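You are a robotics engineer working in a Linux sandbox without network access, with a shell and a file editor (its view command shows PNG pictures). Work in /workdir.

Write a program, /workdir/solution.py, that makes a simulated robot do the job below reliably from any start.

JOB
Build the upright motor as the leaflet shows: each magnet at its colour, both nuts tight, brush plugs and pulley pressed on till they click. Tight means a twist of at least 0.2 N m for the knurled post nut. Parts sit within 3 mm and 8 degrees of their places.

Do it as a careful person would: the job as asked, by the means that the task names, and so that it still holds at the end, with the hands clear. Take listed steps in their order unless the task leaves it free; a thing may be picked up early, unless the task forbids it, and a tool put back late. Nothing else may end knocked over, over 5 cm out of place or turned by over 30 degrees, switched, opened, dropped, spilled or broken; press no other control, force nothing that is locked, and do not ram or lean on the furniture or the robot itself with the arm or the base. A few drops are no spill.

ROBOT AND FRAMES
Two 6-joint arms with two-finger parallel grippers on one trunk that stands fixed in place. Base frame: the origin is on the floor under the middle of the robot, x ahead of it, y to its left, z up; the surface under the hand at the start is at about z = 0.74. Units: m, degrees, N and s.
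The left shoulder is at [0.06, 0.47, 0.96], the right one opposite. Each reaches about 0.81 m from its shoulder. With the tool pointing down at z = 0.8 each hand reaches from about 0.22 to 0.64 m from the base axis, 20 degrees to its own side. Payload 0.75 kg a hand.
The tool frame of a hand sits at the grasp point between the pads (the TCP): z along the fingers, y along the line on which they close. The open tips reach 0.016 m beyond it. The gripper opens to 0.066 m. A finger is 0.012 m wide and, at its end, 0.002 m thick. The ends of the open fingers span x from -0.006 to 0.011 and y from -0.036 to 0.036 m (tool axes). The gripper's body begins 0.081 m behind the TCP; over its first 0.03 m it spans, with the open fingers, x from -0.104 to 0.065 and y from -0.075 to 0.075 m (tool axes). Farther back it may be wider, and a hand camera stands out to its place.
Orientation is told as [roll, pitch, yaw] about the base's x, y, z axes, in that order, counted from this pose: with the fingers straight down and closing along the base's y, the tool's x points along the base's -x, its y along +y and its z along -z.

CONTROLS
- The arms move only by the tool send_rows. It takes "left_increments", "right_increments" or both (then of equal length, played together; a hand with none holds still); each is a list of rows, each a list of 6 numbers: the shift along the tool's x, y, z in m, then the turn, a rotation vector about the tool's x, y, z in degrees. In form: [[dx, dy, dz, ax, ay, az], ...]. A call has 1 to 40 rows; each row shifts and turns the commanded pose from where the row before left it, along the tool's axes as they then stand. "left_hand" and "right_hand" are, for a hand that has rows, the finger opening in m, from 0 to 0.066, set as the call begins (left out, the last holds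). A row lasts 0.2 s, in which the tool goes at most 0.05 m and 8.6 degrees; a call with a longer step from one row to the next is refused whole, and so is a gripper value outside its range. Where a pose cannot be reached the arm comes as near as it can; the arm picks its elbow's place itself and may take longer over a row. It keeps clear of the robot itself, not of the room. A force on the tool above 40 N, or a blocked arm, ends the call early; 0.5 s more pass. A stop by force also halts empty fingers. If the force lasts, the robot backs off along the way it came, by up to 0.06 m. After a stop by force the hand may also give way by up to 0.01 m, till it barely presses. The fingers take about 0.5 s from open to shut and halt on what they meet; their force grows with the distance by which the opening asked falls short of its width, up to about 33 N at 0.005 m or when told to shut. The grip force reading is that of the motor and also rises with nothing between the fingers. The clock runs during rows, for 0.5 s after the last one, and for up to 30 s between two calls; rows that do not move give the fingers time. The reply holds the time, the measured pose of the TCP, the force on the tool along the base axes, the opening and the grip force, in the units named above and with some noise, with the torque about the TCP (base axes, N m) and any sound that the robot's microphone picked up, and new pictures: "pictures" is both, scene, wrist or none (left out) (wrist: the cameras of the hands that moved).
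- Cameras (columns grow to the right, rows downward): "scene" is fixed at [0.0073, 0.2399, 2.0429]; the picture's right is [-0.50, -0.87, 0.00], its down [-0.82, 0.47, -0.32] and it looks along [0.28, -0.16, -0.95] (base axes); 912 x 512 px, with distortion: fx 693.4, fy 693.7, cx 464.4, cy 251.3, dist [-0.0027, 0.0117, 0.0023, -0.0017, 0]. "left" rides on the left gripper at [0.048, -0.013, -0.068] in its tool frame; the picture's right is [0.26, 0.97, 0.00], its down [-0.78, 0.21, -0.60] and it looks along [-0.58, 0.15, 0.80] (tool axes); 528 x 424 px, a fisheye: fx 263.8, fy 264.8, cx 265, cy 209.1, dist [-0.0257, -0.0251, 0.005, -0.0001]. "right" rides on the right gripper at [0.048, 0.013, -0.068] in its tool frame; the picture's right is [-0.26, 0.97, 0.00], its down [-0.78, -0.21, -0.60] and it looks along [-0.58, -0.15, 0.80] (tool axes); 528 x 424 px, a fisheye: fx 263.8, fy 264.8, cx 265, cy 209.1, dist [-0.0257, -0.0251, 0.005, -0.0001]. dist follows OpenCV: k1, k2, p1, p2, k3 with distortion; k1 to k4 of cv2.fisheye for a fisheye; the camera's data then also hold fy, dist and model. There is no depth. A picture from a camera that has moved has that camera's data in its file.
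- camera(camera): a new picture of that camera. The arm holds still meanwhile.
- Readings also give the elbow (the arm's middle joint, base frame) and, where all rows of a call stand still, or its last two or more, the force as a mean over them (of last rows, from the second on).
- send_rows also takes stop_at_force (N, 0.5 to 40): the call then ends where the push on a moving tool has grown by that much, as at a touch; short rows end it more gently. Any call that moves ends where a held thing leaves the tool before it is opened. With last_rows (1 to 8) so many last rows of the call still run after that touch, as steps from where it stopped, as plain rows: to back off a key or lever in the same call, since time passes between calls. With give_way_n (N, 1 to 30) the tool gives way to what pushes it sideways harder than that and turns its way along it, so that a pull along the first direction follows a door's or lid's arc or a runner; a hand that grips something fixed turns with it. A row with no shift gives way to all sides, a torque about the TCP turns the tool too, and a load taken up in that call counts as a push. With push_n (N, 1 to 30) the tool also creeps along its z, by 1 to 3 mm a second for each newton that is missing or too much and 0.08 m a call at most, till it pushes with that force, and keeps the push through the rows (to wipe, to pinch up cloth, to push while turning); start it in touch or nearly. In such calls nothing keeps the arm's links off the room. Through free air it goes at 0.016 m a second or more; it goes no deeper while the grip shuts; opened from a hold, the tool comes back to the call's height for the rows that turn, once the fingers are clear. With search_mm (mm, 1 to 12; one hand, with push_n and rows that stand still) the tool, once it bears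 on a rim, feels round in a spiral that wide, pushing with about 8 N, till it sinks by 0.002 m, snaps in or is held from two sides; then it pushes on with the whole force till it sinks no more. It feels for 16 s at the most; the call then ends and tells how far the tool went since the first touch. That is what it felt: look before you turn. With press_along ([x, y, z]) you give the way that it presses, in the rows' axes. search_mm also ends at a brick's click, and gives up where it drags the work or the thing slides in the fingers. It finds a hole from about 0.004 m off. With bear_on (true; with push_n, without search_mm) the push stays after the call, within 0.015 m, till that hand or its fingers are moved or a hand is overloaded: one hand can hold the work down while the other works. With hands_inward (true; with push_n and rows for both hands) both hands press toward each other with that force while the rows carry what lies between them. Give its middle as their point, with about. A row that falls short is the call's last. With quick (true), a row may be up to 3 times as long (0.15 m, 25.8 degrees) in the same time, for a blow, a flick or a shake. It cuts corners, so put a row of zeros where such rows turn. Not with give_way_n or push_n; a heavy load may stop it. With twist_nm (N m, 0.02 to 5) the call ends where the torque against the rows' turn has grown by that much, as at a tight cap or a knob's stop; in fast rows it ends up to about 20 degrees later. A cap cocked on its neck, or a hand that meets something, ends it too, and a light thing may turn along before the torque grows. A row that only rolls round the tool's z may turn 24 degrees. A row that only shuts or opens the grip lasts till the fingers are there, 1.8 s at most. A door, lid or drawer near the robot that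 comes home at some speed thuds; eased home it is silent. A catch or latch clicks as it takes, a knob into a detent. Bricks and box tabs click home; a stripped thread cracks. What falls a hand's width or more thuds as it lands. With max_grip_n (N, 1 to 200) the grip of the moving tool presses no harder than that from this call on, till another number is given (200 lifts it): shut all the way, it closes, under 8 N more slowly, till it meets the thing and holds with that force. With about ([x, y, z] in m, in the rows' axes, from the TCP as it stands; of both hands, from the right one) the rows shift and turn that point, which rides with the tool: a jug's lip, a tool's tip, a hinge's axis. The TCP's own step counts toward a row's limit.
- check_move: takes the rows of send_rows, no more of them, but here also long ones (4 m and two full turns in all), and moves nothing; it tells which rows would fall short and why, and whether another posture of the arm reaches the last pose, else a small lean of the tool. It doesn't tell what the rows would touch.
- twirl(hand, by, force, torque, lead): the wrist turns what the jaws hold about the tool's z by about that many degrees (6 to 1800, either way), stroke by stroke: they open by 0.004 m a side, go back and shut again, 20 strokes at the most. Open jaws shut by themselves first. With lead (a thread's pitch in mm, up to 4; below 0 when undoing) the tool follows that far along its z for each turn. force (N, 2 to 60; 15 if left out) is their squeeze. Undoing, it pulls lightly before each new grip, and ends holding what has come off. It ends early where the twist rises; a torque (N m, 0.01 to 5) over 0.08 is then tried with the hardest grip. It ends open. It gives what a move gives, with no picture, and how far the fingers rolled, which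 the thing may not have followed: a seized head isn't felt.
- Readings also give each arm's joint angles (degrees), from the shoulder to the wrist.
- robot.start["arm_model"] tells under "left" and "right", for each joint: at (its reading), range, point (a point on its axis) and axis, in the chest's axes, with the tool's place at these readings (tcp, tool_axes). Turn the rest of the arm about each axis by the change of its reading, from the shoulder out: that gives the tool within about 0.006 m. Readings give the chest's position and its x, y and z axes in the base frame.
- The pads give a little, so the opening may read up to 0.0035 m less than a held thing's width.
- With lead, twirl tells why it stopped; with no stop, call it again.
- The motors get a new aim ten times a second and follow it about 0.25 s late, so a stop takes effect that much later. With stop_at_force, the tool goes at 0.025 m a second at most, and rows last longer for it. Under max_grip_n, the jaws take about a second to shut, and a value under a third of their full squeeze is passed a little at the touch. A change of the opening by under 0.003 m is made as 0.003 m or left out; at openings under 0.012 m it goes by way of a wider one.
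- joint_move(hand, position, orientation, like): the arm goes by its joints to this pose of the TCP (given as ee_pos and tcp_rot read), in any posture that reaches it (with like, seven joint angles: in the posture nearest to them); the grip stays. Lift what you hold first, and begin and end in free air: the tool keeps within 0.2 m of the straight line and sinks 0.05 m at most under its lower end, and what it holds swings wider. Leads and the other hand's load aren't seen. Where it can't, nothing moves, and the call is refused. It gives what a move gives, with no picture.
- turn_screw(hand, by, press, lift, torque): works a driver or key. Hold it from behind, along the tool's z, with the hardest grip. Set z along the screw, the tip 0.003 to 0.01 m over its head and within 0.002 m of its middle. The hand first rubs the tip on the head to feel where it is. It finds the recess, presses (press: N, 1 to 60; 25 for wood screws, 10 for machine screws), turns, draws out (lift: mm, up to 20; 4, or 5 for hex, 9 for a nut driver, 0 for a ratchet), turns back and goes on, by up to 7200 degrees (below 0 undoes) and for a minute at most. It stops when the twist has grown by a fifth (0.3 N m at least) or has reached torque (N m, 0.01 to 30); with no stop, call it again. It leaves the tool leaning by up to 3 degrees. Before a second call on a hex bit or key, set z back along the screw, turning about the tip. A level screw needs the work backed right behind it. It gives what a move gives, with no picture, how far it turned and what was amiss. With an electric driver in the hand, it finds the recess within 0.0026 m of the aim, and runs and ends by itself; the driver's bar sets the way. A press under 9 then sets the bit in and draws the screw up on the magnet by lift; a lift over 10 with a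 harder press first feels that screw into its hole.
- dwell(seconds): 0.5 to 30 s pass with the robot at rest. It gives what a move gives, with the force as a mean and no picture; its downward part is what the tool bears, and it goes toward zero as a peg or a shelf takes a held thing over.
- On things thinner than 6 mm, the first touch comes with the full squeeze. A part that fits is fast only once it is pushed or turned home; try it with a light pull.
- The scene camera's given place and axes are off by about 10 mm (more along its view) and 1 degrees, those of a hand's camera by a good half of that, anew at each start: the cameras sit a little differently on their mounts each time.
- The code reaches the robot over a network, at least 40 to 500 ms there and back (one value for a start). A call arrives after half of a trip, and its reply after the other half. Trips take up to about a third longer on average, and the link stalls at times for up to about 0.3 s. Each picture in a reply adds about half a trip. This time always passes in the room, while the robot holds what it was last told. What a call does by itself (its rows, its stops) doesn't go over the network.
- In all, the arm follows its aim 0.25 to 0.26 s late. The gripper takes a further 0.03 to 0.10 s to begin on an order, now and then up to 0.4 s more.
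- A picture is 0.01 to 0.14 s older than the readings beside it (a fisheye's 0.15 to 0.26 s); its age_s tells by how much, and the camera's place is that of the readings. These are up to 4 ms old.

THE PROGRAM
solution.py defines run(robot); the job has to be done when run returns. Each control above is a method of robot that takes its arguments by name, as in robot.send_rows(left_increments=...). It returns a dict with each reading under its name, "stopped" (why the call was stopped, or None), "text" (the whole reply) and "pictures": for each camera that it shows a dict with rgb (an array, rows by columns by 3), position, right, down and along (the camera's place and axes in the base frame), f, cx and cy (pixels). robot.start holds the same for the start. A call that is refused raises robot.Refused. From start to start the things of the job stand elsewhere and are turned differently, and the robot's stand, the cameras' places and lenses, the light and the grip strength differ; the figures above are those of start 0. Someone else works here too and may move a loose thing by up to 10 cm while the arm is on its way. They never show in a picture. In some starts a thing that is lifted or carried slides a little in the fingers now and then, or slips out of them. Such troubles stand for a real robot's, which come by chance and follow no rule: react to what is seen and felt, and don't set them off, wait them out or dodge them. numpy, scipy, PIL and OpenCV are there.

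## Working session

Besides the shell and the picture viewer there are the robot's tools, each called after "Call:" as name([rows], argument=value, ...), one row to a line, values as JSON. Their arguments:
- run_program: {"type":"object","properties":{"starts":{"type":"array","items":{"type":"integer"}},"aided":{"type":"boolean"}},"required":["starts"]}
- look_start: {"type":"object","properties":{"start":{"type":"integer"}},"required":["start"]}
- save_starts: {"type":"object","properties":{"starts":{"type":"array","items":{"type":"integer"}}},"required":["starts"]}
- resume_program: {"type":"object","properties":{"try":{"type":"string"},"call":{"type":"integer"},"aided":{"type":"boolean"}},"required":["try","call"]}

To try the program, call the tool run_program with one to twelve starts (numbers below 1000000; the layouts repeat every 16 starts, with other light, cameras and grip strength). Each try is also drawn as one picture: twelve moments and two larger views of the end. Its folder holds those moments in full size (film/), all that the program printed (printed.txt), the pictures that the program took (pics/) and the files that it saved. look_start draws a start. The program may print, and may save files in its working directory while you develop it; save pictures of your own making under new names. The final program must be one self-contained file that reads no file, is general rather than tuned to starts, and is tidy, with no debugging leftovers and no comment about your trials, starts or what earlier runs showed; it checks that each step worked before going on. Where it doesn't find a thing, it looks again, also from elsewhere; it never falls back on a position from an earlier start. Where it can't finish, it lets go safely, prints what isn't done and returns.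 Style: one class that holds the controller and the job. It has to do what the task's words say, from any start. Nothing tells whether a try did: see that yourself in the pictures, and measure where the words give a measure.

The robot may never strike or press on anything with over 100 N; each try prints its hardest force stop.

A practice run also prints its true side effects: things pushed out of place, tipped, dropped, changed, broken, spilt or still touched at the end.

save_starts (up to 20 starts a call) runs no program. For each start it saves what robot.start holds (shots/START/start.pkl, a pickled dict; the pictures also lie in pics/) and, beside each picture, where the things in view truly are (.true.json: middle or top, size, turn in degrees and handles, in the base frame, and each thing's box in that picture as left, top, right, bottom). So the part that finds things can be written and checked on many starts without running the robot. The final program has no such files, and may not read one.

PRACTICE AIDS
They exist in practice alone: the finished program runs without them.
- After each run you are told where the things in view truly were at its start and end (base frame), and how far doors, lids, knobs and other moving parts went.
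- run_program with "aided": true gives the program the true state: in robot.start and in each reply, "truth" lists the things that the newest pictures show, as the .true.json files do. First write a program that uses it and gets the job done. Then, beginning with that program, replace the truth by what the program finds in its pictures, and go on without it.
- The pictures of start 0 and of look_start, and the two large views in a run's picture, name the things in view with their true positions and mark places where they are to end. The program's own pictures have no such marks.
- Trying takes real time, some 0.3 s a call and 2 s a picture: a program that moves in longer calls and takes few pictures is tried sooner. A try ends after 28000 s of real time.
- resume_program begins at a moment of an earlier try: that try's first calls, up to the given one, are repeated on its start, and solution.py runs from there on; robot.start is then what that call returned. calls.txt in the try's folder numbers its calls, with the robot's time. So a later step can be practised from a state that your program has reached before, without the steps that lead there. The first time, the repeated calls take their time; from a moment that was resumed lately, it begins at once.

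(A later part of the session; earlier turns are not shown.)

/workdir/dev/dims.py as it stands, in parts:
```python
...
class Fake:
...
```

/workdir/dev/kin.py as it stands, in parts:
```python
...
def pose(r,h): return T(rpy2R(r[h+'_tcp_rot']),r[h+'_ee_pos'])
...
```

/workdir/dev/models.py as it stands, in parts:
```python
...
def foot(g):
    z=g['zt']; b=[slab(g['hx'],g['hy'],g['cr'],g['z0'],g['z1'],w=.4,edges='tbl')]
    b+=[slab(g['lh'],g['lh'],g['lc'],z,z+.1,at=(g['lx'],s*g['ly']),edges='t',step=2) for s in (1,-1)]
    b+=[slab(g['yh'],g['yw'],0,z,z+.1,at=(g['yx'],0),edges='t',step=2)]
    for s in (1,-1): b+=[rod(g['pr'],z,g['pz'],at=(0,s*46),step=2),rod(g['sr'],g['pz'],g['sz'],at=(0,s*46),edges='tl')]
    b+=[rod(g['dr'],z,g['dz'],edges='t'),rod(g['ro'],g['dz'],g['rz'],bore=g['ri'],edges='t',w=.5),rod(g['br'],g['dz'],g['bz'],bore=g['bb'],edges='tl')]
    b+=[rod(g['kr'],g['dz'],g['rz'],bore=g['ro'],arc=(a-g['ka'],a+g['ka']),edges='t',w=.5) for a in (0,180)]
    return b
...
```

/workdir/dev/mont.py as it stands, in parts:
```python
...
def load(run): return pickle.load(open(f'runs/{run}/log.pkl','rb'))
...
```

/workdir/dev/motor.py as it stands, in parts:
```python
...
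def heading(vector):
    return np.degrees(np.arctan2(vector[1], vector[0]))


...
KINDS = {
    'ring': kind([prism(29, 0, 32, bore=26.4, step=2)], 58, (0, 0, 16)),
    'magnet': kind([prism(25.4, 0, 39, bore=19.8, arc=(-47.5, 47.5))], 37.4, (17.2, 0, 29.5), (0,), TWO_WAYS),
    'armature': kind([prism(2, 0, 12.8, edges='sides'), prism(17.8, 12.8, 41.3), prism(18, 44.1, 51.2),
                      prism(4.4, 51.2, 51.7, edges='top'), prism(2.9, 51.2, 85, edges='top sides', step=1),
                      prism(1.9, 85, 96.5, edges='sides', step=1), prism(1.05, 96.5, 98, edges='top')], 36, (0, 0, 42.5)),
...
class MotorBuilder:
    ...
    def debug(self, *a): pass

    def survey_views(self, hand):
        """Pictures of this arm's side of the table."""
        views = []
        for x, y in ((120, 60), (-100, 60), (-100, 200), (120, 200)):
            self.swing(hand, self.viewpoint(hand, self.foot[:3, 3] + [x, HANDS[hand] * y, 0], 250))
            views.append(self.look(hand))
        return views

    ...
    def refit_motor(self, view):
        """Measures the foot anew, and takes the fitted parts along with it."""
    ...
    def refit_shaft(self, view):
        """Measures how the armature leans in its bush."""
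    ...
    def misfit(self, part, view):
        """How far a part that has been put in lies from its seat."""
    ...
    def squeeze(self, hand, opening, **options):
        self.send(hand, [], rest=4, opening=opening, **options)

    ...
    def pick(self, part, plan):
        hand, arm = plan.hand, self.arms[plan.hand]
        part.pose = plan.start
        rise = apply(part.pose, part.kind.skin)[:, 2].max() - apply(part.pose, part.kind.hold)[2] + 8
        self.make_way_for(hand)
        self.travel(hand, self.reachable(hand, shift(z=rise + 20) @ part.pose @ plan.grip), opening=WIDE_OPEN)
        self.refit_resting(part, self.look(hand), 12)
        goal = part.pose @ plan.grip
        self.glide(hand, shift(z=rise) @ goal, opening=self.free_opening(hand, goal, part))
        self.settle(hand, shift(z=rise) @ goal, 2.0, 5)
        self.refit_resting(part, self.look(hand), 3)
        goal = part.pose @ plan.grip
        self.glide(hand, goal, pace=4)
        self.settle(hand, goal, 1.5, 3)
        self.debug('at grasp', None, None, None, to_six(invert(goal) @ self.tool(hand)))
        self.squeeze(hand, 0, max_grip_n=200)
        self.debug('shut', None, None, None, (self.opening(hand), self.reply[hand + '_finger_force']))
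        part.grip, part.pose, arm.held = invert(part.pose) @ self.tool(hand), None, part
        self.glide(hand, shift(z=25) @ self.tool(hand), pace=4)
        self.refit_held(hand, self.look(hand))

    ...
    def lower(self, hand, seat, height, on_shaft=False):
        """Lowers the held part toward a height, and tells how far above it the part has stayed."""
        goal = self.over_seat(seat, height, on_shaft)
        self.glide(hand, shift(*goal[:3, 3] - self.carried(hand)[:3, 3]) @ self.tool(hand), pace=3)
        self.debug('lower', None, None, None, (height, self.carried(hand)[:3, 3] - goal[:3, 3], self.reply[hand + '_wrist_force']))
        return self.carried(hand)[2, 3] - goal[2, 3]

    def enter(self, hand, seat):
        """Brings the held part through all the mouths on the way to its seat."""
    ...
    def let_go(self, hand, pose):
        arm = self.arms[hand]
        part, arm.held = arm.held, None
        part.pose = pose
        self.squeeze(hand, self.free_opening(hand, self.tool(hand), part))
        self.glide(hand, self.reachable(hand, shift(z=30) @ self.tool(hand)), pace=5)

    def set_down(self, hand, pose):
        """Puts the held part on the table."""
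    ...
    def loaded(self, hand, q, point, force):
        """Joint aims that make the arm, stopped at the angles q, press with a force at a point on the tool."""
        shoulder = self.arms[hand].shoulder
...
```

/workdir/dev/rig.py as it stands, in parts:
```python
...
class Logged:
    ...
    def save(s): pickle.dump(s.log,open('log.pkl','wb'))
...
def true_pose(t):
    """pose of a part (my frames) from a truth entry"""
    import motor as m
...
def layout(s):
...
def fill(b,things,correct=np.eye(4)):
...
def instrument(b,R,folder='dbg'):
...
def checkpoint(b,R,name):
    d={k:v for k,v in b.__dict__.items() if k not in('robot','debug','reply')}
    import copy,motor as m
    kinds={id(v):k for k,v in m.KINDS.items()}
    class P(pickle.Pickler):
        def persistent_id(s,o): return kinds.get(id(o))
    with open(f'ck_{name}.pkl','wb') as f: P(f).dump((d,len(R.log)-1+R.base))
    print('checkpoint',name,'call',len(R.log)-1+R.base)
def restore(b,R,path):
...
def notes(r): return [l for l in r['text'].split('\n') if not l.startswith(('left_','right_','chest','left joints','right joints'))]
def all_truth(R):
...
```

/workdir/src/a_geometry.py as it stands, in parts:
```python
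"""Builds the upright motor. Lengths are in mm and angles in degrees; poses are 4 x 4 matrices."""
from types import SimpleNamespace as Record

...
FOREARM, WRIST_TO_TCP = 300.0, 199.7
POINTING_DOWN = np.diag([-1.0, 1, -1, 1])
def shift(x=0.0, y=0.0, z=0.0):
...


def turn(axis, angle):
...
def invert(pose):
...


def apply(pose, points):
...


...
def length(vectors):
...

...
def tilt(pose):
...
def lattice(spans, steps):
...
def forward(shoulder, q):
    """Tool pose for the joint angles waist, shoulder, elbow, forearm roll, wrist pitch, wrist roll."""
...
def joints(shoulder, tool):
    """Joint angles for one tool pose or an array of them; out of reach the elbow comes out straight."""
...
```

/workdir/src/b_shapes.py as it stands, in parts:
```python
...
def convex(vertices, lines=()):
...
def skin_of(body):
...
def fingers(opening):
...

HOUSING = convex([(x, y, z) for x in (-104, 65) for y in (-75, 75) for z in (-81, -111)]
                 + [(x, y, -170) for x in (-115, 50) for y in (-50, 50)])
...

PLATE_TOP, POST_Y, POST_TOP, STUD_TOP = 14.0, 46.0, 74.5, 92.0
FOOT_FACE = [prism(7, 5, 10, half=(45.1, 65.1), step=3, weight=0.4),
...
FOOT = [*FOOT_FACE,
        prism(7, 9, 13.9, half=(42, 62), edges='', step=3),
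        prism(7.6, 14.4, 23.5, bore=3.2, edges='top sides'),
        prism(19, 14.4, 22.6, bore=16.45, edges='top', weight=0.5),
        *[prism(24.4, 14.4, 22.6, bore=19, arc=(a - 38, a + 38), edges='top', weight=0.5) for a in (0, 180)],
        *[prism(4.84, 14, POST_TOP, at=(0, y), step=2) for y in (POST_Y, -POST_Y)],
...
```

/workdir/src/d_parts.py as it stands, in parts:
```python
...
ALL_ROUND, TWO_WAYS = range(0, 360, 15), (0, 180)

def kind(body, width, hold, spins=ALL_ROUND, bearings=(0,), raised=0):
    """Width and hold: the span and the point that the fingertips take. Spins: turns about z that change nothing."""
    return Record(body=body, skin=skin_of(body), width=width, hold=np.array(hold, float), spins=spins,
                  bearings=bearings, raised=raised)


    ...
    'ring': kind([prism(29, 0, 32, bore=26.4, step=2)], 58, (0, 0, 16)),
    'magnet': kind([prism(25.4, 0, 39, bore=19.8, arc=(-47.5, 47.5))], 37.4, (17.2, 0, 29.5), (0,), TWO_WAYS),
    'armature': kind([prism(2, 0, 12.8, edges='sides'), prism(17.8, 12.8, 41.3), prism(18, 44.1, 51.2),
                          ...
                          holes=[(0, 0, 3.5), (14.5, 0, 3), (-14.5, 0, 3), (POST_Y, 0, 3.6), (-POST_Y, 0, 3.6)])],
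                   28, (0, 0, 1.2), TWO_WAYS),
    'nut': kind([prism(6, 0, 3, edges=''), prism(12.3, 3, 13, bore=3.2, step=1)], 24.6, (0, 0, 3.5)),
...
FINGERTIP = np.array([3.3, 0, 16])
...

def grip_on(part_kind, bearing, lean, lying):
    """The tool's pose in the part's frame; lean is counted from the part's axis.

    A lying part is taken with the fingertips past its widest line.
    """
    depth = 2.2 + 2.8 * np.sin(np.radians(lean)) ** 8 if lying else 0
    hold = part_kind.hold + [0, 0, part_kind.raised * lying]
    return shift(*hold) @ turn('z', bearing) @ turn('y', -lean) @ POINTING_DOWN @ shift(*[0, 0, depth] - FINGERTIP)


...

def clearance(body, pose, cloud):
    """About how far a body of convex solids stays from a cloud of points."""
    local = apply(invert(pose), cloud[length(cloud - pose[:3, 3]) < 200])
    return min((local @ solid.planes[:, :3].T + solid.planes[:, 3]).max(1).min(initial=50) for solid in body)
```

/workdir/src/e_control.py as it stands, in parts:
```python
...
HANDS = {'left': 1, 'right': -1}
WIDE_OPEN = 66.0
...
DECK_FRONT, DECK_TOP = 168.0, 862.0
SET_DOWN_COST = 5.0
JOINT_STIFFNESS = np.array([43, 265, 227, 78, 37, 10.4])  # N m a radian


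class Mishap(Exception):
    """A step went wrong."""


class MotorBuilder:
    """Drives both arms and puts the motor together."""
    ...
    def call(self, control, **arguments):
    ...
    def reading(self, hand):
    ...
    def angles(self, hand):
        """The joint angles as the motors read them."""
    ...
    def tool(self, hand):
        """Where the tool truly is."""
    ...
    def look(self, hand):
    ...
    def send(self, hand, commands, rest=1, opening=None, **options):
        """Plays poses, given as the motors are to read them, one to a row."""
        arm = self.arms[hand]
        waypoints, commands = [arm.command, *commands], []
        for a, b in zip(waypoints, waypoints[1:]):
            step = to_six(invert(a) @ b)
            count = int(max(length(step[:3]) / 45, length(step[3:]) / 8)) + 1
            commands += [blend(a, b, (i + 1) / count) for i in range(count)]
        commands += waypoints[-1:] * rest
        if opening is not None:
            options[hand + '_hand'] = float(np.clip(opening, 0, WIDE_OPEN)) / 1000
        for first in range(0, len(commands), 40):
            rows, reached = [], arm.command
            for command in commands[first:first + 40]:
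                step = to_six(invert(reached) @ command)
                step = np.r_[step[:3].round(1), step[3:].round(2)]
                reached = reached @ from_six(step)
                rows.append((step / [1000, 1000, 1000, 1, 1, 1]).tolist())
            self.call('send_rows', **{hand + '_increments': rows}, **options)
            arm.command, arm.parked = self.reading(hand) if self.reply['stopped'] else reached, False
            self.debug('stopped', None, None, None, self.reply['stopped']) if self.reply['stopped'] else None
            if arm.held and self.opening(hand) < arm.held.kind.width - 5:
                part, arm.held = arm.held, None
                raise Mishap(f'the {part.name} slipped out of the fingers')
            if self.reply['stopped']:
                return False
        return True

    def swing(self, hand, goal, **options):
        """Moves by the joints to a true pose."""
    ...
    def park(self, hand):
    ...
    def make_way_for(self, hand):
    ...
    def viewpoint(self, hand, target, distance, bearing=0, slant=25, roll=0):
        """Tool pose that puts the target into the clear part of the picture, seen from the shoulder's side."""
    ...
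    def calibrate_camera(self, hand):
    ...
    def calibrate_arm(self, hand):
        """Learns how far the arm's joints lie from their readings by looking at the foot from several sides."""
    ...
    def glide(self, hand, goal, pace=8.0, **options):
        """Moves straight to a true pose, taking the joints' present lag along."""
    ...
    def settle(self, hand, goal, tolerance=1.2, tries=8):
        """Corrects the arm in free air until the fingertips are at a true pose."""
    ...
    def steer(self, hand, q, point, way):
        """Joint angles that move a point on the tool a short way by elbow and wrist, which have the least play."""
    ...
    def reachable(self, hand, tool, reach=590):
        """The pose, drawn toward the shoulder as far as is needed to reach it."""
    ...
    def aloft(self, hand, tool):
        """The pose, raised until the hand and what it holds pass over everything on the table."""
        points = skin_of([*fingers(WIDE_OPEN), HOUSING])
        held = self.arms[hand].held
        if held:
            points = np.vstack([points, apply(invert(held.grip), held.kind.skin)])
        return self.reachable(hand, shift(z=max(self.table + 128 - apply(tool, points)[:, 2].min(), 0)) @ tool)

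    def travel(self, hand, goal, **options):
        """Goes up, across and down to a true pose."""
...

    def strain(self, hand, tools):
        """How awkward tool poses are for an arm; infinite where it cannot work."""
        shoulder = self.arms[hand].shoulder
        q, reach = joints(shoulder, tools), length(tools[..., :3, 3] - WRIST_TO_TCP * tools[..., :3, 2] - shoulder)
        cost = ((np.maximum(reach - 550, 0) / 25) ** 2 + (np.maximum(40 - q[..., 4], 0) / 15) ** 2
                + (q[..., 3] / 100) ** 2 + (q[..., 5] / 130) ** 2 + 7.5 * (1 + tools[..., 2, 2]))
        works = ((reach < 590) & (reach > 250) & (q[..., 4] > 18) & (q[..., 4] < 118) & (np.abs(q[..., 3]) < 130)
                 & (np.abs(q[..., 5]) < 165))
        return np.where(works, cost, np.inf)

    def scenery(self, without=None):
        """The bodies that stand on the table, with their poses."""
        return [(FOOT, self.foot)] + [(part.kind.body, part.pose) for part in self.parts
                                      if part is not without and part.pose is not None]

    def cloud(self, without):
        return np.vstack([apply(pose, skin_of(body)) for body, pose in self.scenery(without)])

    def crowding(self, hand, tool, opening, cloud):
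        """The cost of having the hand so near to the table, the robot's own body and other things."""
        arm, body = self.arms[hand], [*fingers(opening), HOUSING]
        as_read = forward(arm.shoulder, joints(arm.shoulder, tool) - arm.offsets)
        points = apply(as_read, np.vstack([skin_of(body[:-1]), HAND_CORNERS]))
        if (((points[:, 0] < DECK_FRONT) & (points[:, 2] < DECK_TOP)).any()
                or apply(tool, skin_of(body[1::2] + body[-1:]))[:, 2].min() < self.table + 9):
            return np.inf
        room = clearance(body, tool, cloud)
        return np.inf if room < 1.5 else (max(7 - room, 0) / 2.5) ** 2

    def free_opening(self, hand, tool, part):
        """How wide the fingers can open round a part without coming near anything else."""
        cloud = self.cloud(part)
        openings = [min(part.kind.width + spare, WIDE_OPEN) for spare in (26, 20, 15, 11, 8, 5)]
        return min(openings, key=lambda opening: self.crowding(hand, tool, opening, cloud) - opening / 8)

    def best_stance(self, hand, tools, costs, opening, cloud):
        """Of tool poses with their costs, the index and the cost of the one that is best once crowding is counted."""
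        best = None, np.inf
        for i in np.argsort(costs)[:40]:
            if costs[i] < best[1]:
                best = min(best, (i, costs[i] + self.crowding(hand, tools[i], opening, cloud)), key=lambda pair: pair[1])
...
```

View /workdir/v/a.png

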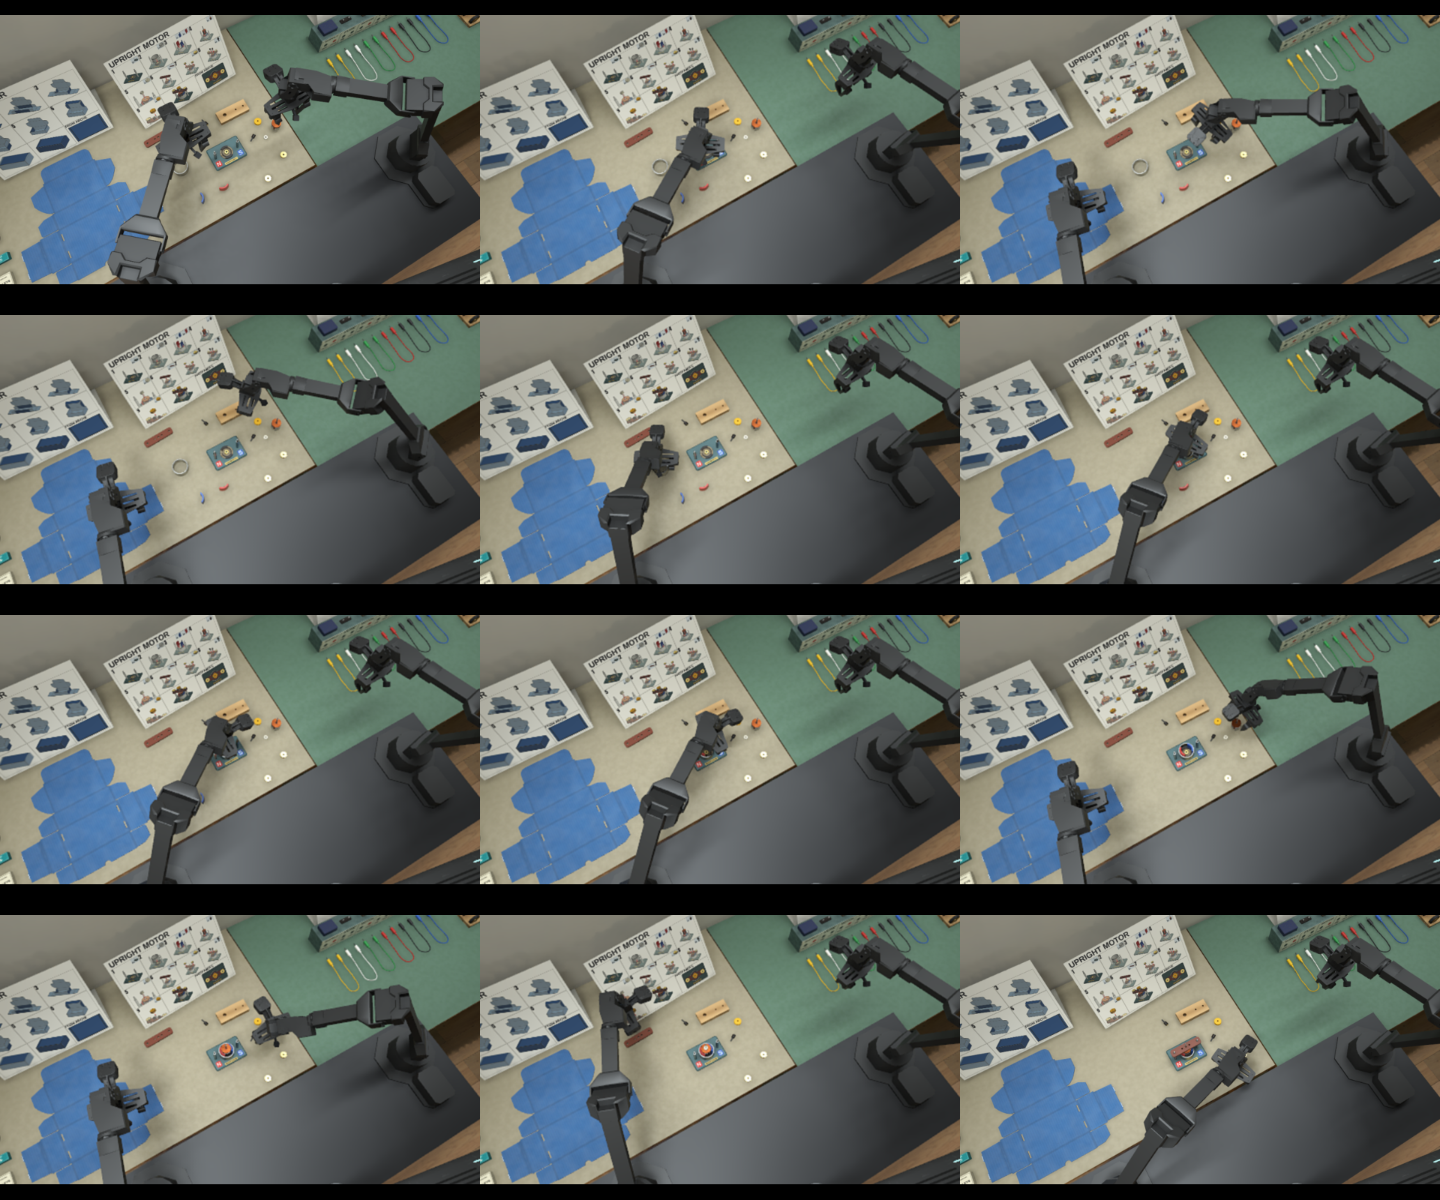

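```bash
cd /workdir && python3 - <<'E'
p='src/b_shapes.py'; s=open(p).read()
i=s.index("HOUSING = convex("); j=s.index("PLATE_TOP, POST_Y")
s=s[:i]+'''HOUSING = [convex([(x, y, z) for x in xs for y in (-half, half) for z in zs]) for xs, half, zs in (
    ((-36, 36), 76, (-80, -135)), ((-114, 0), 25, (-90, -142)), ((25, 72), 30, (-57, -112)), ((-35, 35), 35, (-135, -230)))]
HOUSING_CORNERS = skin_of(HOUSING)

'''+s[j:]
open(p,'w').write(s)

p='src/d_parts.py'; s=open(p).read()
s=s.replace('''def kind(body, width, hold, spins=ALL_ROUND, bearings=(0,), raised=0):
    """Width and hold: the span and the point that the fingertips take. Spins: turns about z that change nothing."""
    return Record(body=body, skin=skin_of(body), width=width, hold=np.array(hold, float), spins=spins,
                  bearings=bearings, raised=raised)
''','''def kind(body, width, hold, spins=ALL_ROUND, bearings=(0,), raised=0, ends=()):
    """Width and hold: the span and the point that the fingertips take. Spins: turns about z that change nothing."""
    return Record(body=body, skin=skin_of(body), width=width, hold=np.array(hold, float), spins=spins,
                  bearings=bearings, raised=raised, ends=ends)
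''')
s=s.replace("(17.2, 0, 29.5)","(17.2, 0, 30.5)").replace("28, (0, 0, 1.2), TWO_WAYS),","28, (0, 0, 1.2), TWO_WAYS, ends=(45, -45)),")
i=s.index("def grip_on("); j=s.index("def clearance(")
s=s[:i]+'''def grips_on(part_kind, lying):
    """Tool poses in the part's frame, each with whether it is exact enough to put the part in.

    A lying part is taken with the fingertips past its widest line.
    """
    hold = part_kind.hold + [0, 0, part_kind.raised * lying]
    leans = [side * lean for side in (1, -1) for lean in (35, 40, 45, 50, *range(60, 141, 10))] if lying else range(-40, 41, 5)
    for lean, bearing, along, skew in product(leans, part_kind.bearings, (0, *part_kind.ends),
                                              (0,) if part_kind.spins is ALL_ROUND else (0, 10, -10)):
        depth = 2.2 + 2.8 * np.sin(np.radians(lean)) ** 8 if lying else 0
        yield (shift(*hold) @ shift(along) @ turn('z', bearing) @ turn('x', skew) @ turn('y', -lean) @ POINTING_DOWN
               @ shift(*[0, 0, depth] - FINGERTIP)), not (along or skew)


def equivalents(part_kind, poses, skews=(0,)):
    """For each of the poses, all those that look the same and can be gripped as well."""
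    spins = part_kind.spins
    if spins is ALL_ROUND and tilt(poses[0]) > 45:
        spins = np.add.outer(TWO_WAYS, skews).ravel()
    return np.array(poses)[:, None] @ np.array([turn('z', spin) for spin in spins])


'''+s[j:]
open(p,'w').write(s)

p='src/a_geometry.py'; s=open(p).read()
s=s.replace("from types import","from itertools import product\nfrom types import")
open(p,'w').write(s)

p='src/e_control.py'; s=open(p).read()
s=s.replace("points = skin_of([*fingers(WIDE_OPEN), HOUSING])","points = skin_of(fingers(WIDE_OPEN) + HOUSING)")
i=s.index("    def strain(")
s=s[:i]+'''    def strain(self, hand, tools):
        """How awkward tool poses are for an arm; infinite where it cannot work."""
        shoulder = self.arms[hand].shoulder
        q, reach = joints(shoulder, tools), length(tools[..., :3, 3] - WRIST_TO_TCP * tools[..., :3, 2] - shoulder)
        cost = ((np.maximum(reach - 550, 0) / 25) ** 2 + (np.maximum(40 - q[..., 4], 0) / 15) ** 2
                + (q[..., 3] / 100) ** 2 + (q[..., 5] / 130) ** 2 + 7.5 * (1 + tools[..., 2, 2]) + 30 * tools[..., 2, 1] ** 2)
        lowest = (tools[..., 2, :3] @ HOUSING_CORNERS.T).min(-1) + tools[..., 2, 3]
        works = ((reach < 592) & (reach > 250) & (q[..., 4] > 18) & (q[..., 4] < 118) & (np.abs(q[..., 3]) < 130)
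                 & (np.abs(q[..., 5]) < 165) & (lowest > self.table + 12))
        return np.where(works, cost, np.inf)

    def scenery(self, without=None):
        """The bodies that stand on the table, with their poses."""
        return [(FOOT, self.foot)] + [(part.kind.body, part.pose) for part in self.parts
                                      if part is not without and part.pose is not None]

    def cloud(self, without):
        return np.vstack([apply(pose, skin_of(body)) for body, pose in self.scenery(without)])

    def crowding(self, hand, tool, opening, cloud):
        """The cost of having the hand so near to the robot's own body and to other things."""
        arm, jaws = self.arms[hand], fingers(opening)
        points = apply(forward(arm.shoulder, joints(arm.shoulder, tool) - arm.offsets), skin_of(jaws + HOUSING))
        if ((points[:, 0] < DECK_FRONT) & (points[:, 2] < DECK_TOP)).any():
            return np.inf
        room = min(clearance(jaws, tool, cloud), clearance(HOUSING, tool, cloud) - 5)
        return np.inf if room < 1.2 else (max(7 - room, 0) / 2.5) ** 2

    def free_opening(self, hand, tool, part):
        """How wide the fingers can open round a part without coming near anything else."""
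        cloud = self.cloud(part)
        openings = [min(part.kind.width + spare, WIDE_OPEN) for spare in (26, 20, 15, 11, 8, 5)]
        return min(openings, key=lambda opening: self.crowding(hand, tool, opening, cloud)
                   - opening * (0.125 - abs(tool[2, 1])))

    def free_places(self, part, pose):
        """Poses like this one, shifted and turned, on bare table within the area that the parts came from."""
        middle = apply(pose, part.kind.skin.mean(0))
        radius = length(apply(pose, part.kind.skin)[:, :2] - middle[:2]).max()
        spots = self.foot[:2, 3] + lattice((300, 300), (30, 30))
        spots = spots[self.area.find_simplex(spots) >= 0]
        spots = spots[KDTree(self.cloud(part)[:, :2]).query(spots)[0] > radius + 25]
        yaws = (0,) if part.kind.spins is ALL_ROUND and tilt(pose) < 45 else range(0, 360, 20)
        return [pose] + [shift(*spot) @ turn('z', yaw) @ shift(*-middle[:2]) @ pose for spot in spots for yaw in yaws]

    def route(self, part):
        """The next carry of a part: to its seat, or to a place on the table from which the rest is easier.

        The chain of stances is chosen by strain; crowding, which takes longer to reckon, is added for those chosen.
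        """
        kind, cloud = part.kind, self.cloud(part)
        carries = [(hand, *grip) for hand in HANDS for grip in grips_on(kind, tilt(part.pose) > 45)]

        def station(poses, rise, spare):
            costs = [np.maximum(*(self.strain(hand, shift(z=z) @ poses @ grip) for z in (0, rise))) for hand, grip, _ in carries]
            return Record(poses=poses, costs=np.array(costs), opening=kind.width + spare, checked=set())

        start = station(equivalents(kind, [part.pose], range(-24, 25, 8)), 40, 10)
        table = station(equivalents(kind, self.free_places(part, part.pose)), 40, 10)
        seat = station(equivalents(kind, [shift(z=3) @ self.foot @ part.seat]), part.mouths[0][0] - part.seat[2, 3] + 11, 5)
        seat.costs[[not exact for _, _, exact in carries]] = np.inf
        settled = False
        while not settled:
            chain, settled = cheapest_chain(start, table, seat), True
            if not chain:
                raise Mishap(f'no arm can take the {part.name} to its place')
            for stop, carry, place in chain:
                stance = carry, place, stop.costs[carry, place].argmin()
                if stance not in stop.checked:
                    hand, grip, _ = carries[carry]
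                    stop.costs[stance] += self.crowding(hand, stop.poses[stance[1:]] @ grip, stop.opening, cloud)
                    stop.checked.add(stance)
                    settled = False
        begin, end = (stop.poses[place, stop.costs[carry, place].argmin()] for stop, carry, place in chain[:2])
        hand, grip, _ = carries[chain[0][1]]
        self.debug('route', None, None, None, (part.name, [(carries[c][0][0], round(stop.costs[c, p].min(), 1)) for stop, c, p in chain]))
        return Record(hand=hand, grip=grip, start=begin, end=end, seat=None if chain[1][0] is table
                      else invert(self.foot) @ shift(z=-3) @ end)
'''
s=s.replace('''class Mishap(Exception):''','''def cheapest_chain(start, table, seat):
    """Stances (station, carry, place) from the start to the seat, with up to two stops on the table between."""
    relay = table.costs.min(2)
    remaining, onward = [seat.costs.min((1, 2))], []
    for _ in range(2):
        onward.append(relay + remaining[-1][:, None])
        remaining.append((relay + onward[-1].min(0)).min(1) + SET_DOWN_COST)
    totals = start.costs.min((1, 2)) + np.array(remaining)
    if totals.min() == np.inf:
        return None
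    stops, carry = np.unravel_index(totals.argmin(), totals.shape)
    chain = [(start, carry, 0)]
    for costs in onward[:stops][::-1]:
        place = (relay[carry] + costs.min(0)).argmin()
        chain += [(table, carry, place), (table, costs[:, place].argmin(), place)]
        carry = chain[-1][1]
    return chain + [(seat, carry, 0)]


class Mishap(Exception):''')
open(p,'w').write(s)
E
./build; cat > /tmp/plans.py <<'E'
from dims import *
import sys
for s in map(int,sys.argv[1:]):
    R=Fake(pickle.load(open(f'/workdir/shots/{s}/start.pkl','rb'))); b=MotorBuilder(R); T=layout(s)
    b.foot=true_pose([t for t in T if 'foot' in t['name']][0]); fill(b,T); out=[]; t0=time.time(); last=[]
    b.debug=lambda *a: last.append(sum(c for _,c in a[4][1])+5*(len(a[4][1])/2-1))
    for p in b.parts[:11]:
        if p.pose is None: out.append('?'); continue
        txt=''
        for k in range(4):
            try: pl=b.route(p)
            except Mishap: txt+='FAIL'; break
            t=pl.start@pl.grip; sk=abs(np.degrees(np.arcsin(t[2,1])))
            txt+=f"{pl.hand[0]}{tilt(t@POINTING_DOWN):.0f}"+(f"s{sk:.0f}" if sk>1 else '')+f"/{last[-1]:.0f}"+('' if pl.seat is not None else '>')
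            if pl.seat is not None: break
            p.pose=pl.end
        out.append(txt); p.pose=b.foot@p.seat
    print(s,' '.join(out),f'{time.time()-t0:.0f}s',flush=True)
E
(timeout 550 ./py /tmp/plans.py 0 1 2 3 4 5 6 7 > /tmp/p1.txt 2>&1 & timeout 550 ./py /tmp/plans.py 8 9 10 11 12 13 14 15 > /tmp/p2.txt 2>&1; wait); cat /tmp/p1.txt /tmp/p2.txt
```

```text
0 l0/0 l0/2 l0/2 r20/2 r20/4 l5/0 l0/0 r10/2 l21s8/14>r40/7 r40/11 r25/2 4s
1 l25/3 l15/7 l25/9 l30/3 l25/5 l25/4 l20/3 r15/3 r21s8/12 r13s8/14>l40/7 r30/3 3s
2 l5/0 l0/2 l0/2 l35/4 l0/1 l0/0 l0/0 l20/3 l26s24/21>r40/8 r40/12 r5/5>l0/0 4s
3 l5/0 l11s10/10>l0/3 l5/3 l5/0 l5/2 l10/1 l10/1 r20/3 FAIL r10/13>l40/7 l30/4 4s
4 l5/0 l0/2 l0/2 l0/0 l15/2 l15/2 l0/0 l10/1 FAIL r16s16/16>l40/7 l25/2 4s
5 l5/0 l0/2 l5/4 l10/0 l25/5 l10/1 r10/6>l0/0 l15/2 r40/7 r10/13>l40/7 r30/4 3s
6 l5/0 l0/2 l10/4 r10/1 l15/2 l10/0 l0/0 r5/0 r31s8/11 r40/12 r15/1 3s
7 r0/0 r5/4 r15/5 r0/0 r25/7 l30/4 r0/0 r5/0 r21s8/15>r40/7 r13s8/13>l40/7 r0/0 4s
8 l20/2 l10/4 r20/6 r0/0 r0/1 l20/2 r10/2 r0/0 l8s8/14>r40/6 r0/13>l40/7 r5/0 4s
9 r20/2 r20/6 r0/3 r0/0 r0/1 l40/7 r5/1 r0/0 r13s8/14>r40/7 r40/11 r5/0 4s
10 l20/3 l0/2 l10/4 r10/1 l10/2 l10/0 l20/2 r5/0 r10/14>r40/7 r21s8/15>l40/7 r15/1 4s
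11 l30/4 l0/2 l5/4 l10/0 l5/2 l10/1 l0/0 l25/3 r13s8/13>r40/7 r0/12>l40/7 l10/0 4s
12 l25/3 l20/7 r5/3 l25/2 r10/3 FAIL r15/2 r0/0 r21s8/16>r40/7 r0/12>l40/7 r10/1 4s
13 l5/0 l0/3 l5/4 l10/0 l15/2 l10s10/10>l10/1 l0/0 l20/2 r20/21>r31s8/11 r38s24/25 l35/5 4s
14 r15/2 l0/7>r0/2 r10/4 r25/2 r0/1 l30/4 r0/0 r5/0 r5/1 r40/12 r0/0 3s
15 l5/0 l0/2 l5/3 r30/3 l5/2 l10/1 l0/0 l20/3 l21s8/15>r40/7 r16s16/16>l40/7 r30/3 3s
```

```bash
cd /workdir && cat > /tmp/why.py <<'E'
from dims import *
import sys
for s,n in ((3,8),(4,8),(12,5),(13,9),(2,8)):
    R=Fake(pickle.load(open(f'/workdir/shots/{s}/start.pkl','rb'))); b=MotorBuilder(R); T=layout(s)
    b.foot=true_pose([t for t in T if 'foot' in t['name']][0]); fill(b,T)
    for p in b.parts[:n]: p.pose=b.foot@p.seat
    p=b.parts[n]; lying=tilt(p.pose)>45; cloud=b.cloud(p); k=p.kind
    print('layout',s,p.name,'foot',b.foot[:2,3],'at',apply(p.pose,k.hold),'axis',round(heading(p.pose[:2,2] if lying else p.pose[:2,0])),'dist',[(round(length((p.pose[:3,3]-b.arms[h].shoulder)[:2])),round(heading(p.pose[:3,3]-b.arms[h].shoulder))) for h in HANDS],'near',[(o.name,(o.pose[:2,3]).round()) for o in b.parts[n+1:] if o.pose is not None and length(o.pose[:2,3]-p.pose[:2,3])<120])
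    for h in HANDS:
        out=[]
        for g,ex in grips_on(k,lying):
            for P in equivalents(k,[p.pose],range(-32,33,8))[0]:
                t=P@g
                if t[2,2]>0: continue
                w=length(apply(t,[0,0,-WRIST_TO_TCP])-b.arms[h].shoulder); cj=clearance(fingers(k.width+10),t,cloud); ch=clearance(HOUSING,t,cloud); lo=apply(t,HOUSING_CORNERS)[:,2].min()-740
                out.append((round(max(w-592,0)+max(1.2-cj,0)+max(6.2-ch,0)+max(12-lo,0),1),'tilt',round(tilt(t@POINTING_DOWN)),'skew',round(np.degrees(np.arcsin(t[2,1]))),'w',round(w),'jaw',round(cj),'hous',round(ch),'lo',round(lo),round(float(b.strain(h,t)),1)))
        for o in sorted(out)[:3]: print('   ',h,*o)
E
./py /tmp/why.py
```

```text
layout 3 left plug foot [450.  60.] at [515.94 -52.18 746.  ] axis -29 dist [(675, -49), (612, 44)] near [('right plug', array([473., -82.])), ('block', array([552., -28.]))]
    left 27.7 tilt 30 skew 0 w 597 jaw -2 hous -13 lo 36 inf
    left 31.2 tilt 31 skew -8 w 593 jaw -4 hous -19 lo 28 inf
    left 33.5 tilt 41 skew 8 w 585 jaw -1 hous -25 lo 12 inf
    right 1.5 tilt 43 skew 32 w 501 jaw 0 hous 6 lo 12 12.8
    right 2.1 tilt 37 skew -32 w 500 jaw -1 hous 17 lo 28 12.4
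    right 2.1 tilt 37 skew 32 w 500 jaw -1 hous 12 lo 25 12.9
layout 4 left plug foot [450. 110.] at [527.91  66.63 746.  ] axis -104 dist [(609, -39), (730, 50)] near [('block', array([585.,  10.]))]
    left 4.0 tilt 41 skew -8 w 596 jaw 1 hous 11 lo 12 inf
    left 4.2 tilt 20 skew 0 w 589 jaw 5 hous 2 lo 62 3.6
    left 4.2 tilt 20 skew 0 w 592 jaw 5 hous 2 lo 47 3.6
    right 2.2 tilt 40 skew 0 w 589 jaw 6 hous 6 lo 10 inf
    right 4.6 tilt 40 skew 0 w 593 jaw 6 hous 3 lo 16 inf
    right 6.9 tilt 41 skew 8 w 577 jaw 2 hous 5 lo 6 inf
layout 12 bridge foot [450. -40.] at [577.   56.  741.2] axis -115 dist [(662, -39), (737, 46)] near []
    left 17.6 tilt 22 skew -10 w 610 jaw 50 hous 50 lo 55 inf
    left 17.6 tilt 22 skew 10 w 610 jaw 50 hous 50 lo 40 inf
    left 17.7 tilt 18 skew -10 w 610 jaw 50 hous 50 lo 68 inf
    right 6.0 tilt 36 skew -10 w 594 jaw 4 hous 2 lo 16 inf
    right 7.6 tilt 36 skew 10 w 599 jaw 9 hous 6 lo 16 inf
    right 10.6 tilt 35 skew 0 w 585 jaw 2 hous -4 lo 22 3.4
layout 13 right plug foot [500. 110.] at [657.92 -86.1  746.  ] axis 155 dist [(836, -43), (721, 31)] near []
    left 78.9 tilt 57 skew -32 w 643 jaw 50 hous 11 lo -16 inf
    left 79.4 tilt 54 skew -24 w 647 jaw 50 hous 15 lo -13 inf
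    left 80.5 tilt 53 skew -32 w 652 jaw 50 hous 23 lo -9 inf
    right 0 tilt 37 skew -32 w 581 jaw 50 hous 19 lo 28 12.5
    right 0 tilt 37 skew 32 w 583 jaw 50 hous 42 lo 25 12.2
    right 0 tilt 38 skew -24 w 591 jaw 50 hous 8 lo 24 9.9
layout 2 left plug foot [450. 110.] at [550.67  99.76 746.  ] axis -164 dist [(627, -36), (769, 48)] near [('block', array([585.,  10.]))]
    left 0 tilt 26 skew -24 w 574 jaw 15 hous 11 lo 51 6.8
    left 0 tilt 33 skew -32 w 557 jaw 14 hous 10 lo 36 9.9
    left 0 tilt 37 skew -32 w 588 jaw 13 hous 24 lo 28 12.4
    right 26.2 tilt 43 skew -32 w 607 jaw 3 hous -5 lo 17 inf
    right 34.9 tilt 43 skew 32 w 610 jaw 3 hous -10 lo 12 inf
    right 37.3 tilt 49 skew 32 w 592 jaw 3 hous -18 lo -2 inf
```

```bash
cd /workdir && cat >> src/g_handling.py <<'E'

    def press(self, hand, point, forces):
        """Presses down ever harder at a point on the tool, and tells whether something clicked."""
        arm = self.arms[hand]
        q, clicked = joints(arm.shoulder, arm.command), False
        for force in forces:
            going = self.send(hand, [forward(arm.shoulder, self.loaded(hand, q, point, [0, 0, -force]))], rest=2)
            clicked = 'click' in self.reply['text']
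            self.debug('press', None, None, None, (force, clicked, apply(invert(self.foot) @ self.tool(hand), point), self.reply[hand + '_wrist_force'], self.reply[hand + '_torque']))
            if clicked or not going:
                break
        self.send(hand, [forward(arm.shoulder, q)])
        return clicked

    def stance_over(self, part, point, opening, leans):
        """The hand and tool pose that most easily bring the fingertips to a true point on a fitted part."""
        cloud, best = self.cloud(part), (np.inf, None, None)
        options = [(hand, shift(*point) @ turn('z', bearing) @ turn('y', -lean) @ POINTING_DOWN @ shift(*-FINGERTIP))
                   for hand in HANDS for bearing in range(0, 360, 15) for lean in leans]
        for cost, hand, tool in sorted(((self.strain(*option), *option) for option in options), key=lambda row: row[0]):
            if cost < best[0]:
                best = min(best, (cost + self.crowding(hand, tool, opening, cloud), hand, tool), key=lambda row: row[0])
        if best[1] is None:
            raise Mishap(f'no arm can reach the {part.name} on the motor')
        return best[1:]

    def press_home(self, part):
        """Presses on a part with the fingertips until it clicks."""
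        top, opening = part.kind.skin[:, 2].max(), 9 * (part.kind is KINDS['pulley'])
        seat = invert(self.foot) @ part.pose
        hand, tool = self.stance_over(part, apply(part.pose, [0, 0, top]), opening, range(0, 31, 5))
        grip = invert(part.pose) @ tool
        self.make_way_for(hand)
        self.travel(hand, shift(z=30) @ tool, opening=40)
        view = self.look(hand)
        self.refit_motor(view)
        found = self.misfit(part, view)
        tool = shift(*found.pose[:3, 3] - part.pose[:3, 3]) @ part.pose @ grip
        self.glide(hand, shift(z=8) @ tool, opening=opening)
        self.settle(hand, shift(z=8) @ tool)
        self.glide(hand, shift(z=-2) @ tool, pace=2)
        clicked = self.press(hand, FINGERTIP, range(5, 41, 5))
        self.glide(hand, self.reachable(hand, shift(z=30) @ tool), pace=5)
        self.squeeze(hand, 40)
        return clicked

    # ---------------------------------------------------------- the nuts

    def roll(self, hand, angle, step, wait=0, opening=None, **options):
        """Turns the wrist alone, after waiting some rows for the fingers."""
        arm, count = self.arms[hand], int(np.ceil(abs(angle) / step))
        each, start = round(angle / count, 2), self.angles(hand)
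        if opening is not None:
            options[hand + '_hand'] = opening / 1000
        self.call('send_rows', **{hand + '_increments': [[0] * 6] * wait + [[0, 0, 0, 0, 0, each]] * count}, **options)
        arm.command = self.reading(hand) if self.reply['stopped'] else arm.command @ turn('z', each * count)
        return not self.reply['stopped']

    def nut_stance(self, hand, nut, roll):
        """Tool pose with the wrist's axis through a nut, as upright as the arm can reach."""
        shoulder, at = self.arms[hand].shoulder, apply(self.foot, [*nut.seat[:2, 3], NUT_GRIP])
        lean = np.degrees(np.arcsin(max(length(at[:2] - shoulder[:2]) - 582, 0) / (WRIST_TO_TCP + 14)))
        return (shift(*at) @ turn('z', heading(at - shoulder)) @ turn('y', -lean) @ POINTING_DOWN @ shift(z=-14)
                @ turn('z', roll))

    def centre_on(self, hand, nut, roll, tolerance=1.3):
        """Opens, turns the wrist back and corrects what the arm has drifted from the nut."""
        arm = self.arms[hand]
        for attempt in range(4):
            off = apply(self.tool(hand), [0, 0, 14]) - apply(self.nut_stance(hand, nut, 0), [0, 0, 14])
            if attempt and length(off) < tolerance:
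                break
            q = self.steer(hand, joints(arm.shoulder, arm.command), [0, 0, 14], -0.7 * off)
            self.send(hand, [forward(arm.shoulder, q)], rest=0, opening=NUT_OPENING)
            self.roll(hand, roll - q[5] if abs(roll - q[5]) > 1 else 1, 23, wait=0 if attempt else 1)
            self.refit_motor(self.look(hand))
        self.debug('centred', None, None, None, (attempt, off))
E
python3 - <<'E'
p='/workdir/src/e_control.py'; s=open(p).read()
s=s.replace("SET_DOWN_COST = 5.0\n","SET_DOWN_COST = 5.0\nNUT_GRIP, NUT_OPENING = 92.5, 36.0\n")
s=s.replace('''            if arm.held and self.opening(hand)''','''            self.debug('reach', None, None, None, [l for l in self.reply['text'].split('\\n') if 'reach' in l]) if 'out of reach' in self.reply['text'] else None
            if arm.held and self.opening(hand)''')
open(p,'w').write(s)
p='/workdir/src/g_handling.py'; s=open(p).read()
s=s.replace('''        goal = part.pose @ plan.grip
        self.glide(hand, goal, pace=4)
''','''        goal = part.pose @ plan.grip
        goal[2, 3] += max(self.table - 1 - apply(goal, skin_of(fingers(self.opening(hand))))[:, 2].min(), 0)
        self.glide(hand, goal, pace=4)
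''')
open(p,'w').write(s)
E
./build; cat > solution.py <<'E'
import sys,traceback; sys.path.insert(0,'/workdir/dev')
from rig import *
from motor import *
def run(robot):
    R=Logged(robot); b=MotorBuilder(R); instrument(b,R)
    def D(*a): b.debug('#',None,None,None,' '.join(str(x) for x in a))
    def tr(*names):
        return [(t['name'][:9],(np.array(t['centre'])*1e3).round(1).tolist(),t['yaw'],t.get('tilt')) for t in b.reply.get('truth',[]) if any(n in t['name'] for n in names) and 'centre' in t and length(np.array(t['centre'][:2])*1e3-b.foot[:2,3])<62]
    def tw(h): return round(float(np.dot(b.reply[h+'_torque'],b.reading(h)[:3,2])),3), round(float(b.angles(h)[5]),1)
    def screw(p):
        h=min(HANDS,key=lambda h:length(p.pose[:2,3]-b.arms[h].shoulder[:2])); arm=b.arms[h]
        b.make_way_for(h); b.travel(h,b.reachable(h,shift(z=25)@b.nut_stance(h,p,0),594),opening=NUT_OPENING); b.refit_motor(b.look(h))
        b.glide(h,shift(z=2)@b.nut_stance(h,p,0),pace=4); b.settle(h,shift(z=2)@b.nut_stance(h,p,0))
        D('q',b.angles(h))
        for k in range(16):
            b.centre_on(h,p,-140); D('stroke',k,tr('nut','foot')); b.misfit(p,b.look(h))
            z=[t[1][2] for t in tr('nut') if (t[1][1]>b.foot[1,3])==('left' in p.name)]
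            go=b.roll(h,280,14,wait=7,opening=0,max_grip_n=7,twist_nm=0.06); D(go,tw(h),b.opening(h),b.reply[h+'_finger_force'],notes(b.reply)[1:])
            if not go and z and z[0]<740+83+6.5+1.2: break
        for k in range(4):
            b.centre_on(h,p,-20); D('tighten',k,tr('nut','foot'))
            b.squeeze(h,0,max_grip_n=200); q=joints(arm.shoulder,arm.command)
            b.send(h,[forward(arm.shoulder,b.loaded(h,q,[0,0,14],[0,0,-12]))],rest=2); D('loaded',b.reply[h+'_wrist_force'],tw(h),apply(invert(b.foot)@b.tool(h),[0,0,14]))
            go=b.roll(h,45,1.5,twist_nm=0.3); D(go,tw(h),b.reply[h+'_wrist_force'],apply(invert(b.foot)@b.tool(h),[0,0,14]),notes(b.reply)[1:])
            q[5]=b.angles(h)[5]; b.send(h,[forward(arm.shoulder,q)],rest=1); D('unloaded',tw(h))
            if not go: break
        b.centre_on(h,p,0); D('done',tr('nut','foot')); b.glide(h,b.reachable(h,shift(z=30)@b.tool(h)),pace=5)
    try:
        for h in HANDS: b.calibrate_camera(h)
        R.tag='survey'
        for h in HANDS: b.make_way_for(h); b.calibrate_arm(h); b.survey_views(h)
        R.tag=''
        T=all_truth(R); fill(b,T,b.foot@invert(true_pose([t for t in T if 'foot' in t['name']][0])))
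        checkpoint(b,R,'cal')
        if abs(b.foot[0,3]-400)<20 and abs(b.foot[1,3]-60)<20:
            R.tag='hand'
            b.travel('right',shift(400,-130,900)@turn('z',45)@POINTING_DOWN,opening=30)
            b.travel('left',b.viewpoint('left',np.array([400,-130,1010.]),200,-10,69))
            for a in (-135,-90,-45,0,45,90,135):
                b.swing('right',shift(400,-130,900)@turn('z',45+a)@POINTING_DOWN); b.look('left')
            R.tag=''; b.park('left')
        for p in b.parts[:11]:
          try:
            D(p.name,'------')
            for _ in range(4):
                pl=b.route(p); h=pl.hand; b.pick(p,pl)
                if pl.seat is not None: break
                b.set_down(h,pl.end)
            seat=pl.seat; b.enter(h,seat)
            shaft=p.name in('collar','pulley')
            b.lower(h,seat,86 if 'nut' in p.name else seat[2,3]-3,shaft)
            clicked=True
            if p.name in('left plug','pulley'): clicked=b.press(h,invert(p.grip)[:3,3]+p.grip[2,:3]*p.kind.hold[2],range(5,26,5))
            b.let_go(h,b.foot@seat); p.fitted=True; v=b.look(h); b.refit_motor(v); b.misfit(p,v); D(tr(p.name.split()[-1]))
            if p.name in('armature','collar'): b.refit_shaft(v)
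            checkpoint(b,R,p.name)
            if 'nut' in p.name: screw(p); checkpoint(b,R,p.name+' tight')
            if p.name=='right plug' or not clicked: D('tips',b.press_home(p)); v=b.look(h); D(tr(p.name.split()[-1],'foot'))
          except Mishap as e:
            print(p.name,'MISHAP',e); D('MISHAP',e)
            for h in HANDS:
                if b.arms[h].held: b.let_go(h,None)
        for h in HANDS: b.park(h)
    finally: R.save()
E
sed -i "s/print('checkpoint',name,'call',len(R.log)-1+R.base)/open('debug.txt','a').write(f'checkpoint {name} call {len(R.log)-1+R.base}\\\\n')/" dev/rig.py; tail -22 dev/rig.py | head -12
```

```text
def checkpoint(b,R,name):
    d={k:v for k,v in b.__dict__.items() if k not in('robot','debug','reply')}
    import copy,motor as m
    kinds={id(v):k for k,v in m.KINDS.items()}
    class P(pickle.Pickler):
        def persistent_id(s,o): return kinds.get(id(o))
    with open(f'ck_{name}.pkl','wb') as f: P(f).dump((d,len(R.log)-1+R.base))
    open('debug.txt','a').write(f'checkpoint {name} call {len(R.log)-1+R.base}\n')
def restore(b,R,path):
    import motor as m
    class U(pickle.Unpickler):
        def persistent_load(s,k): return m.KINDS[k]
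```

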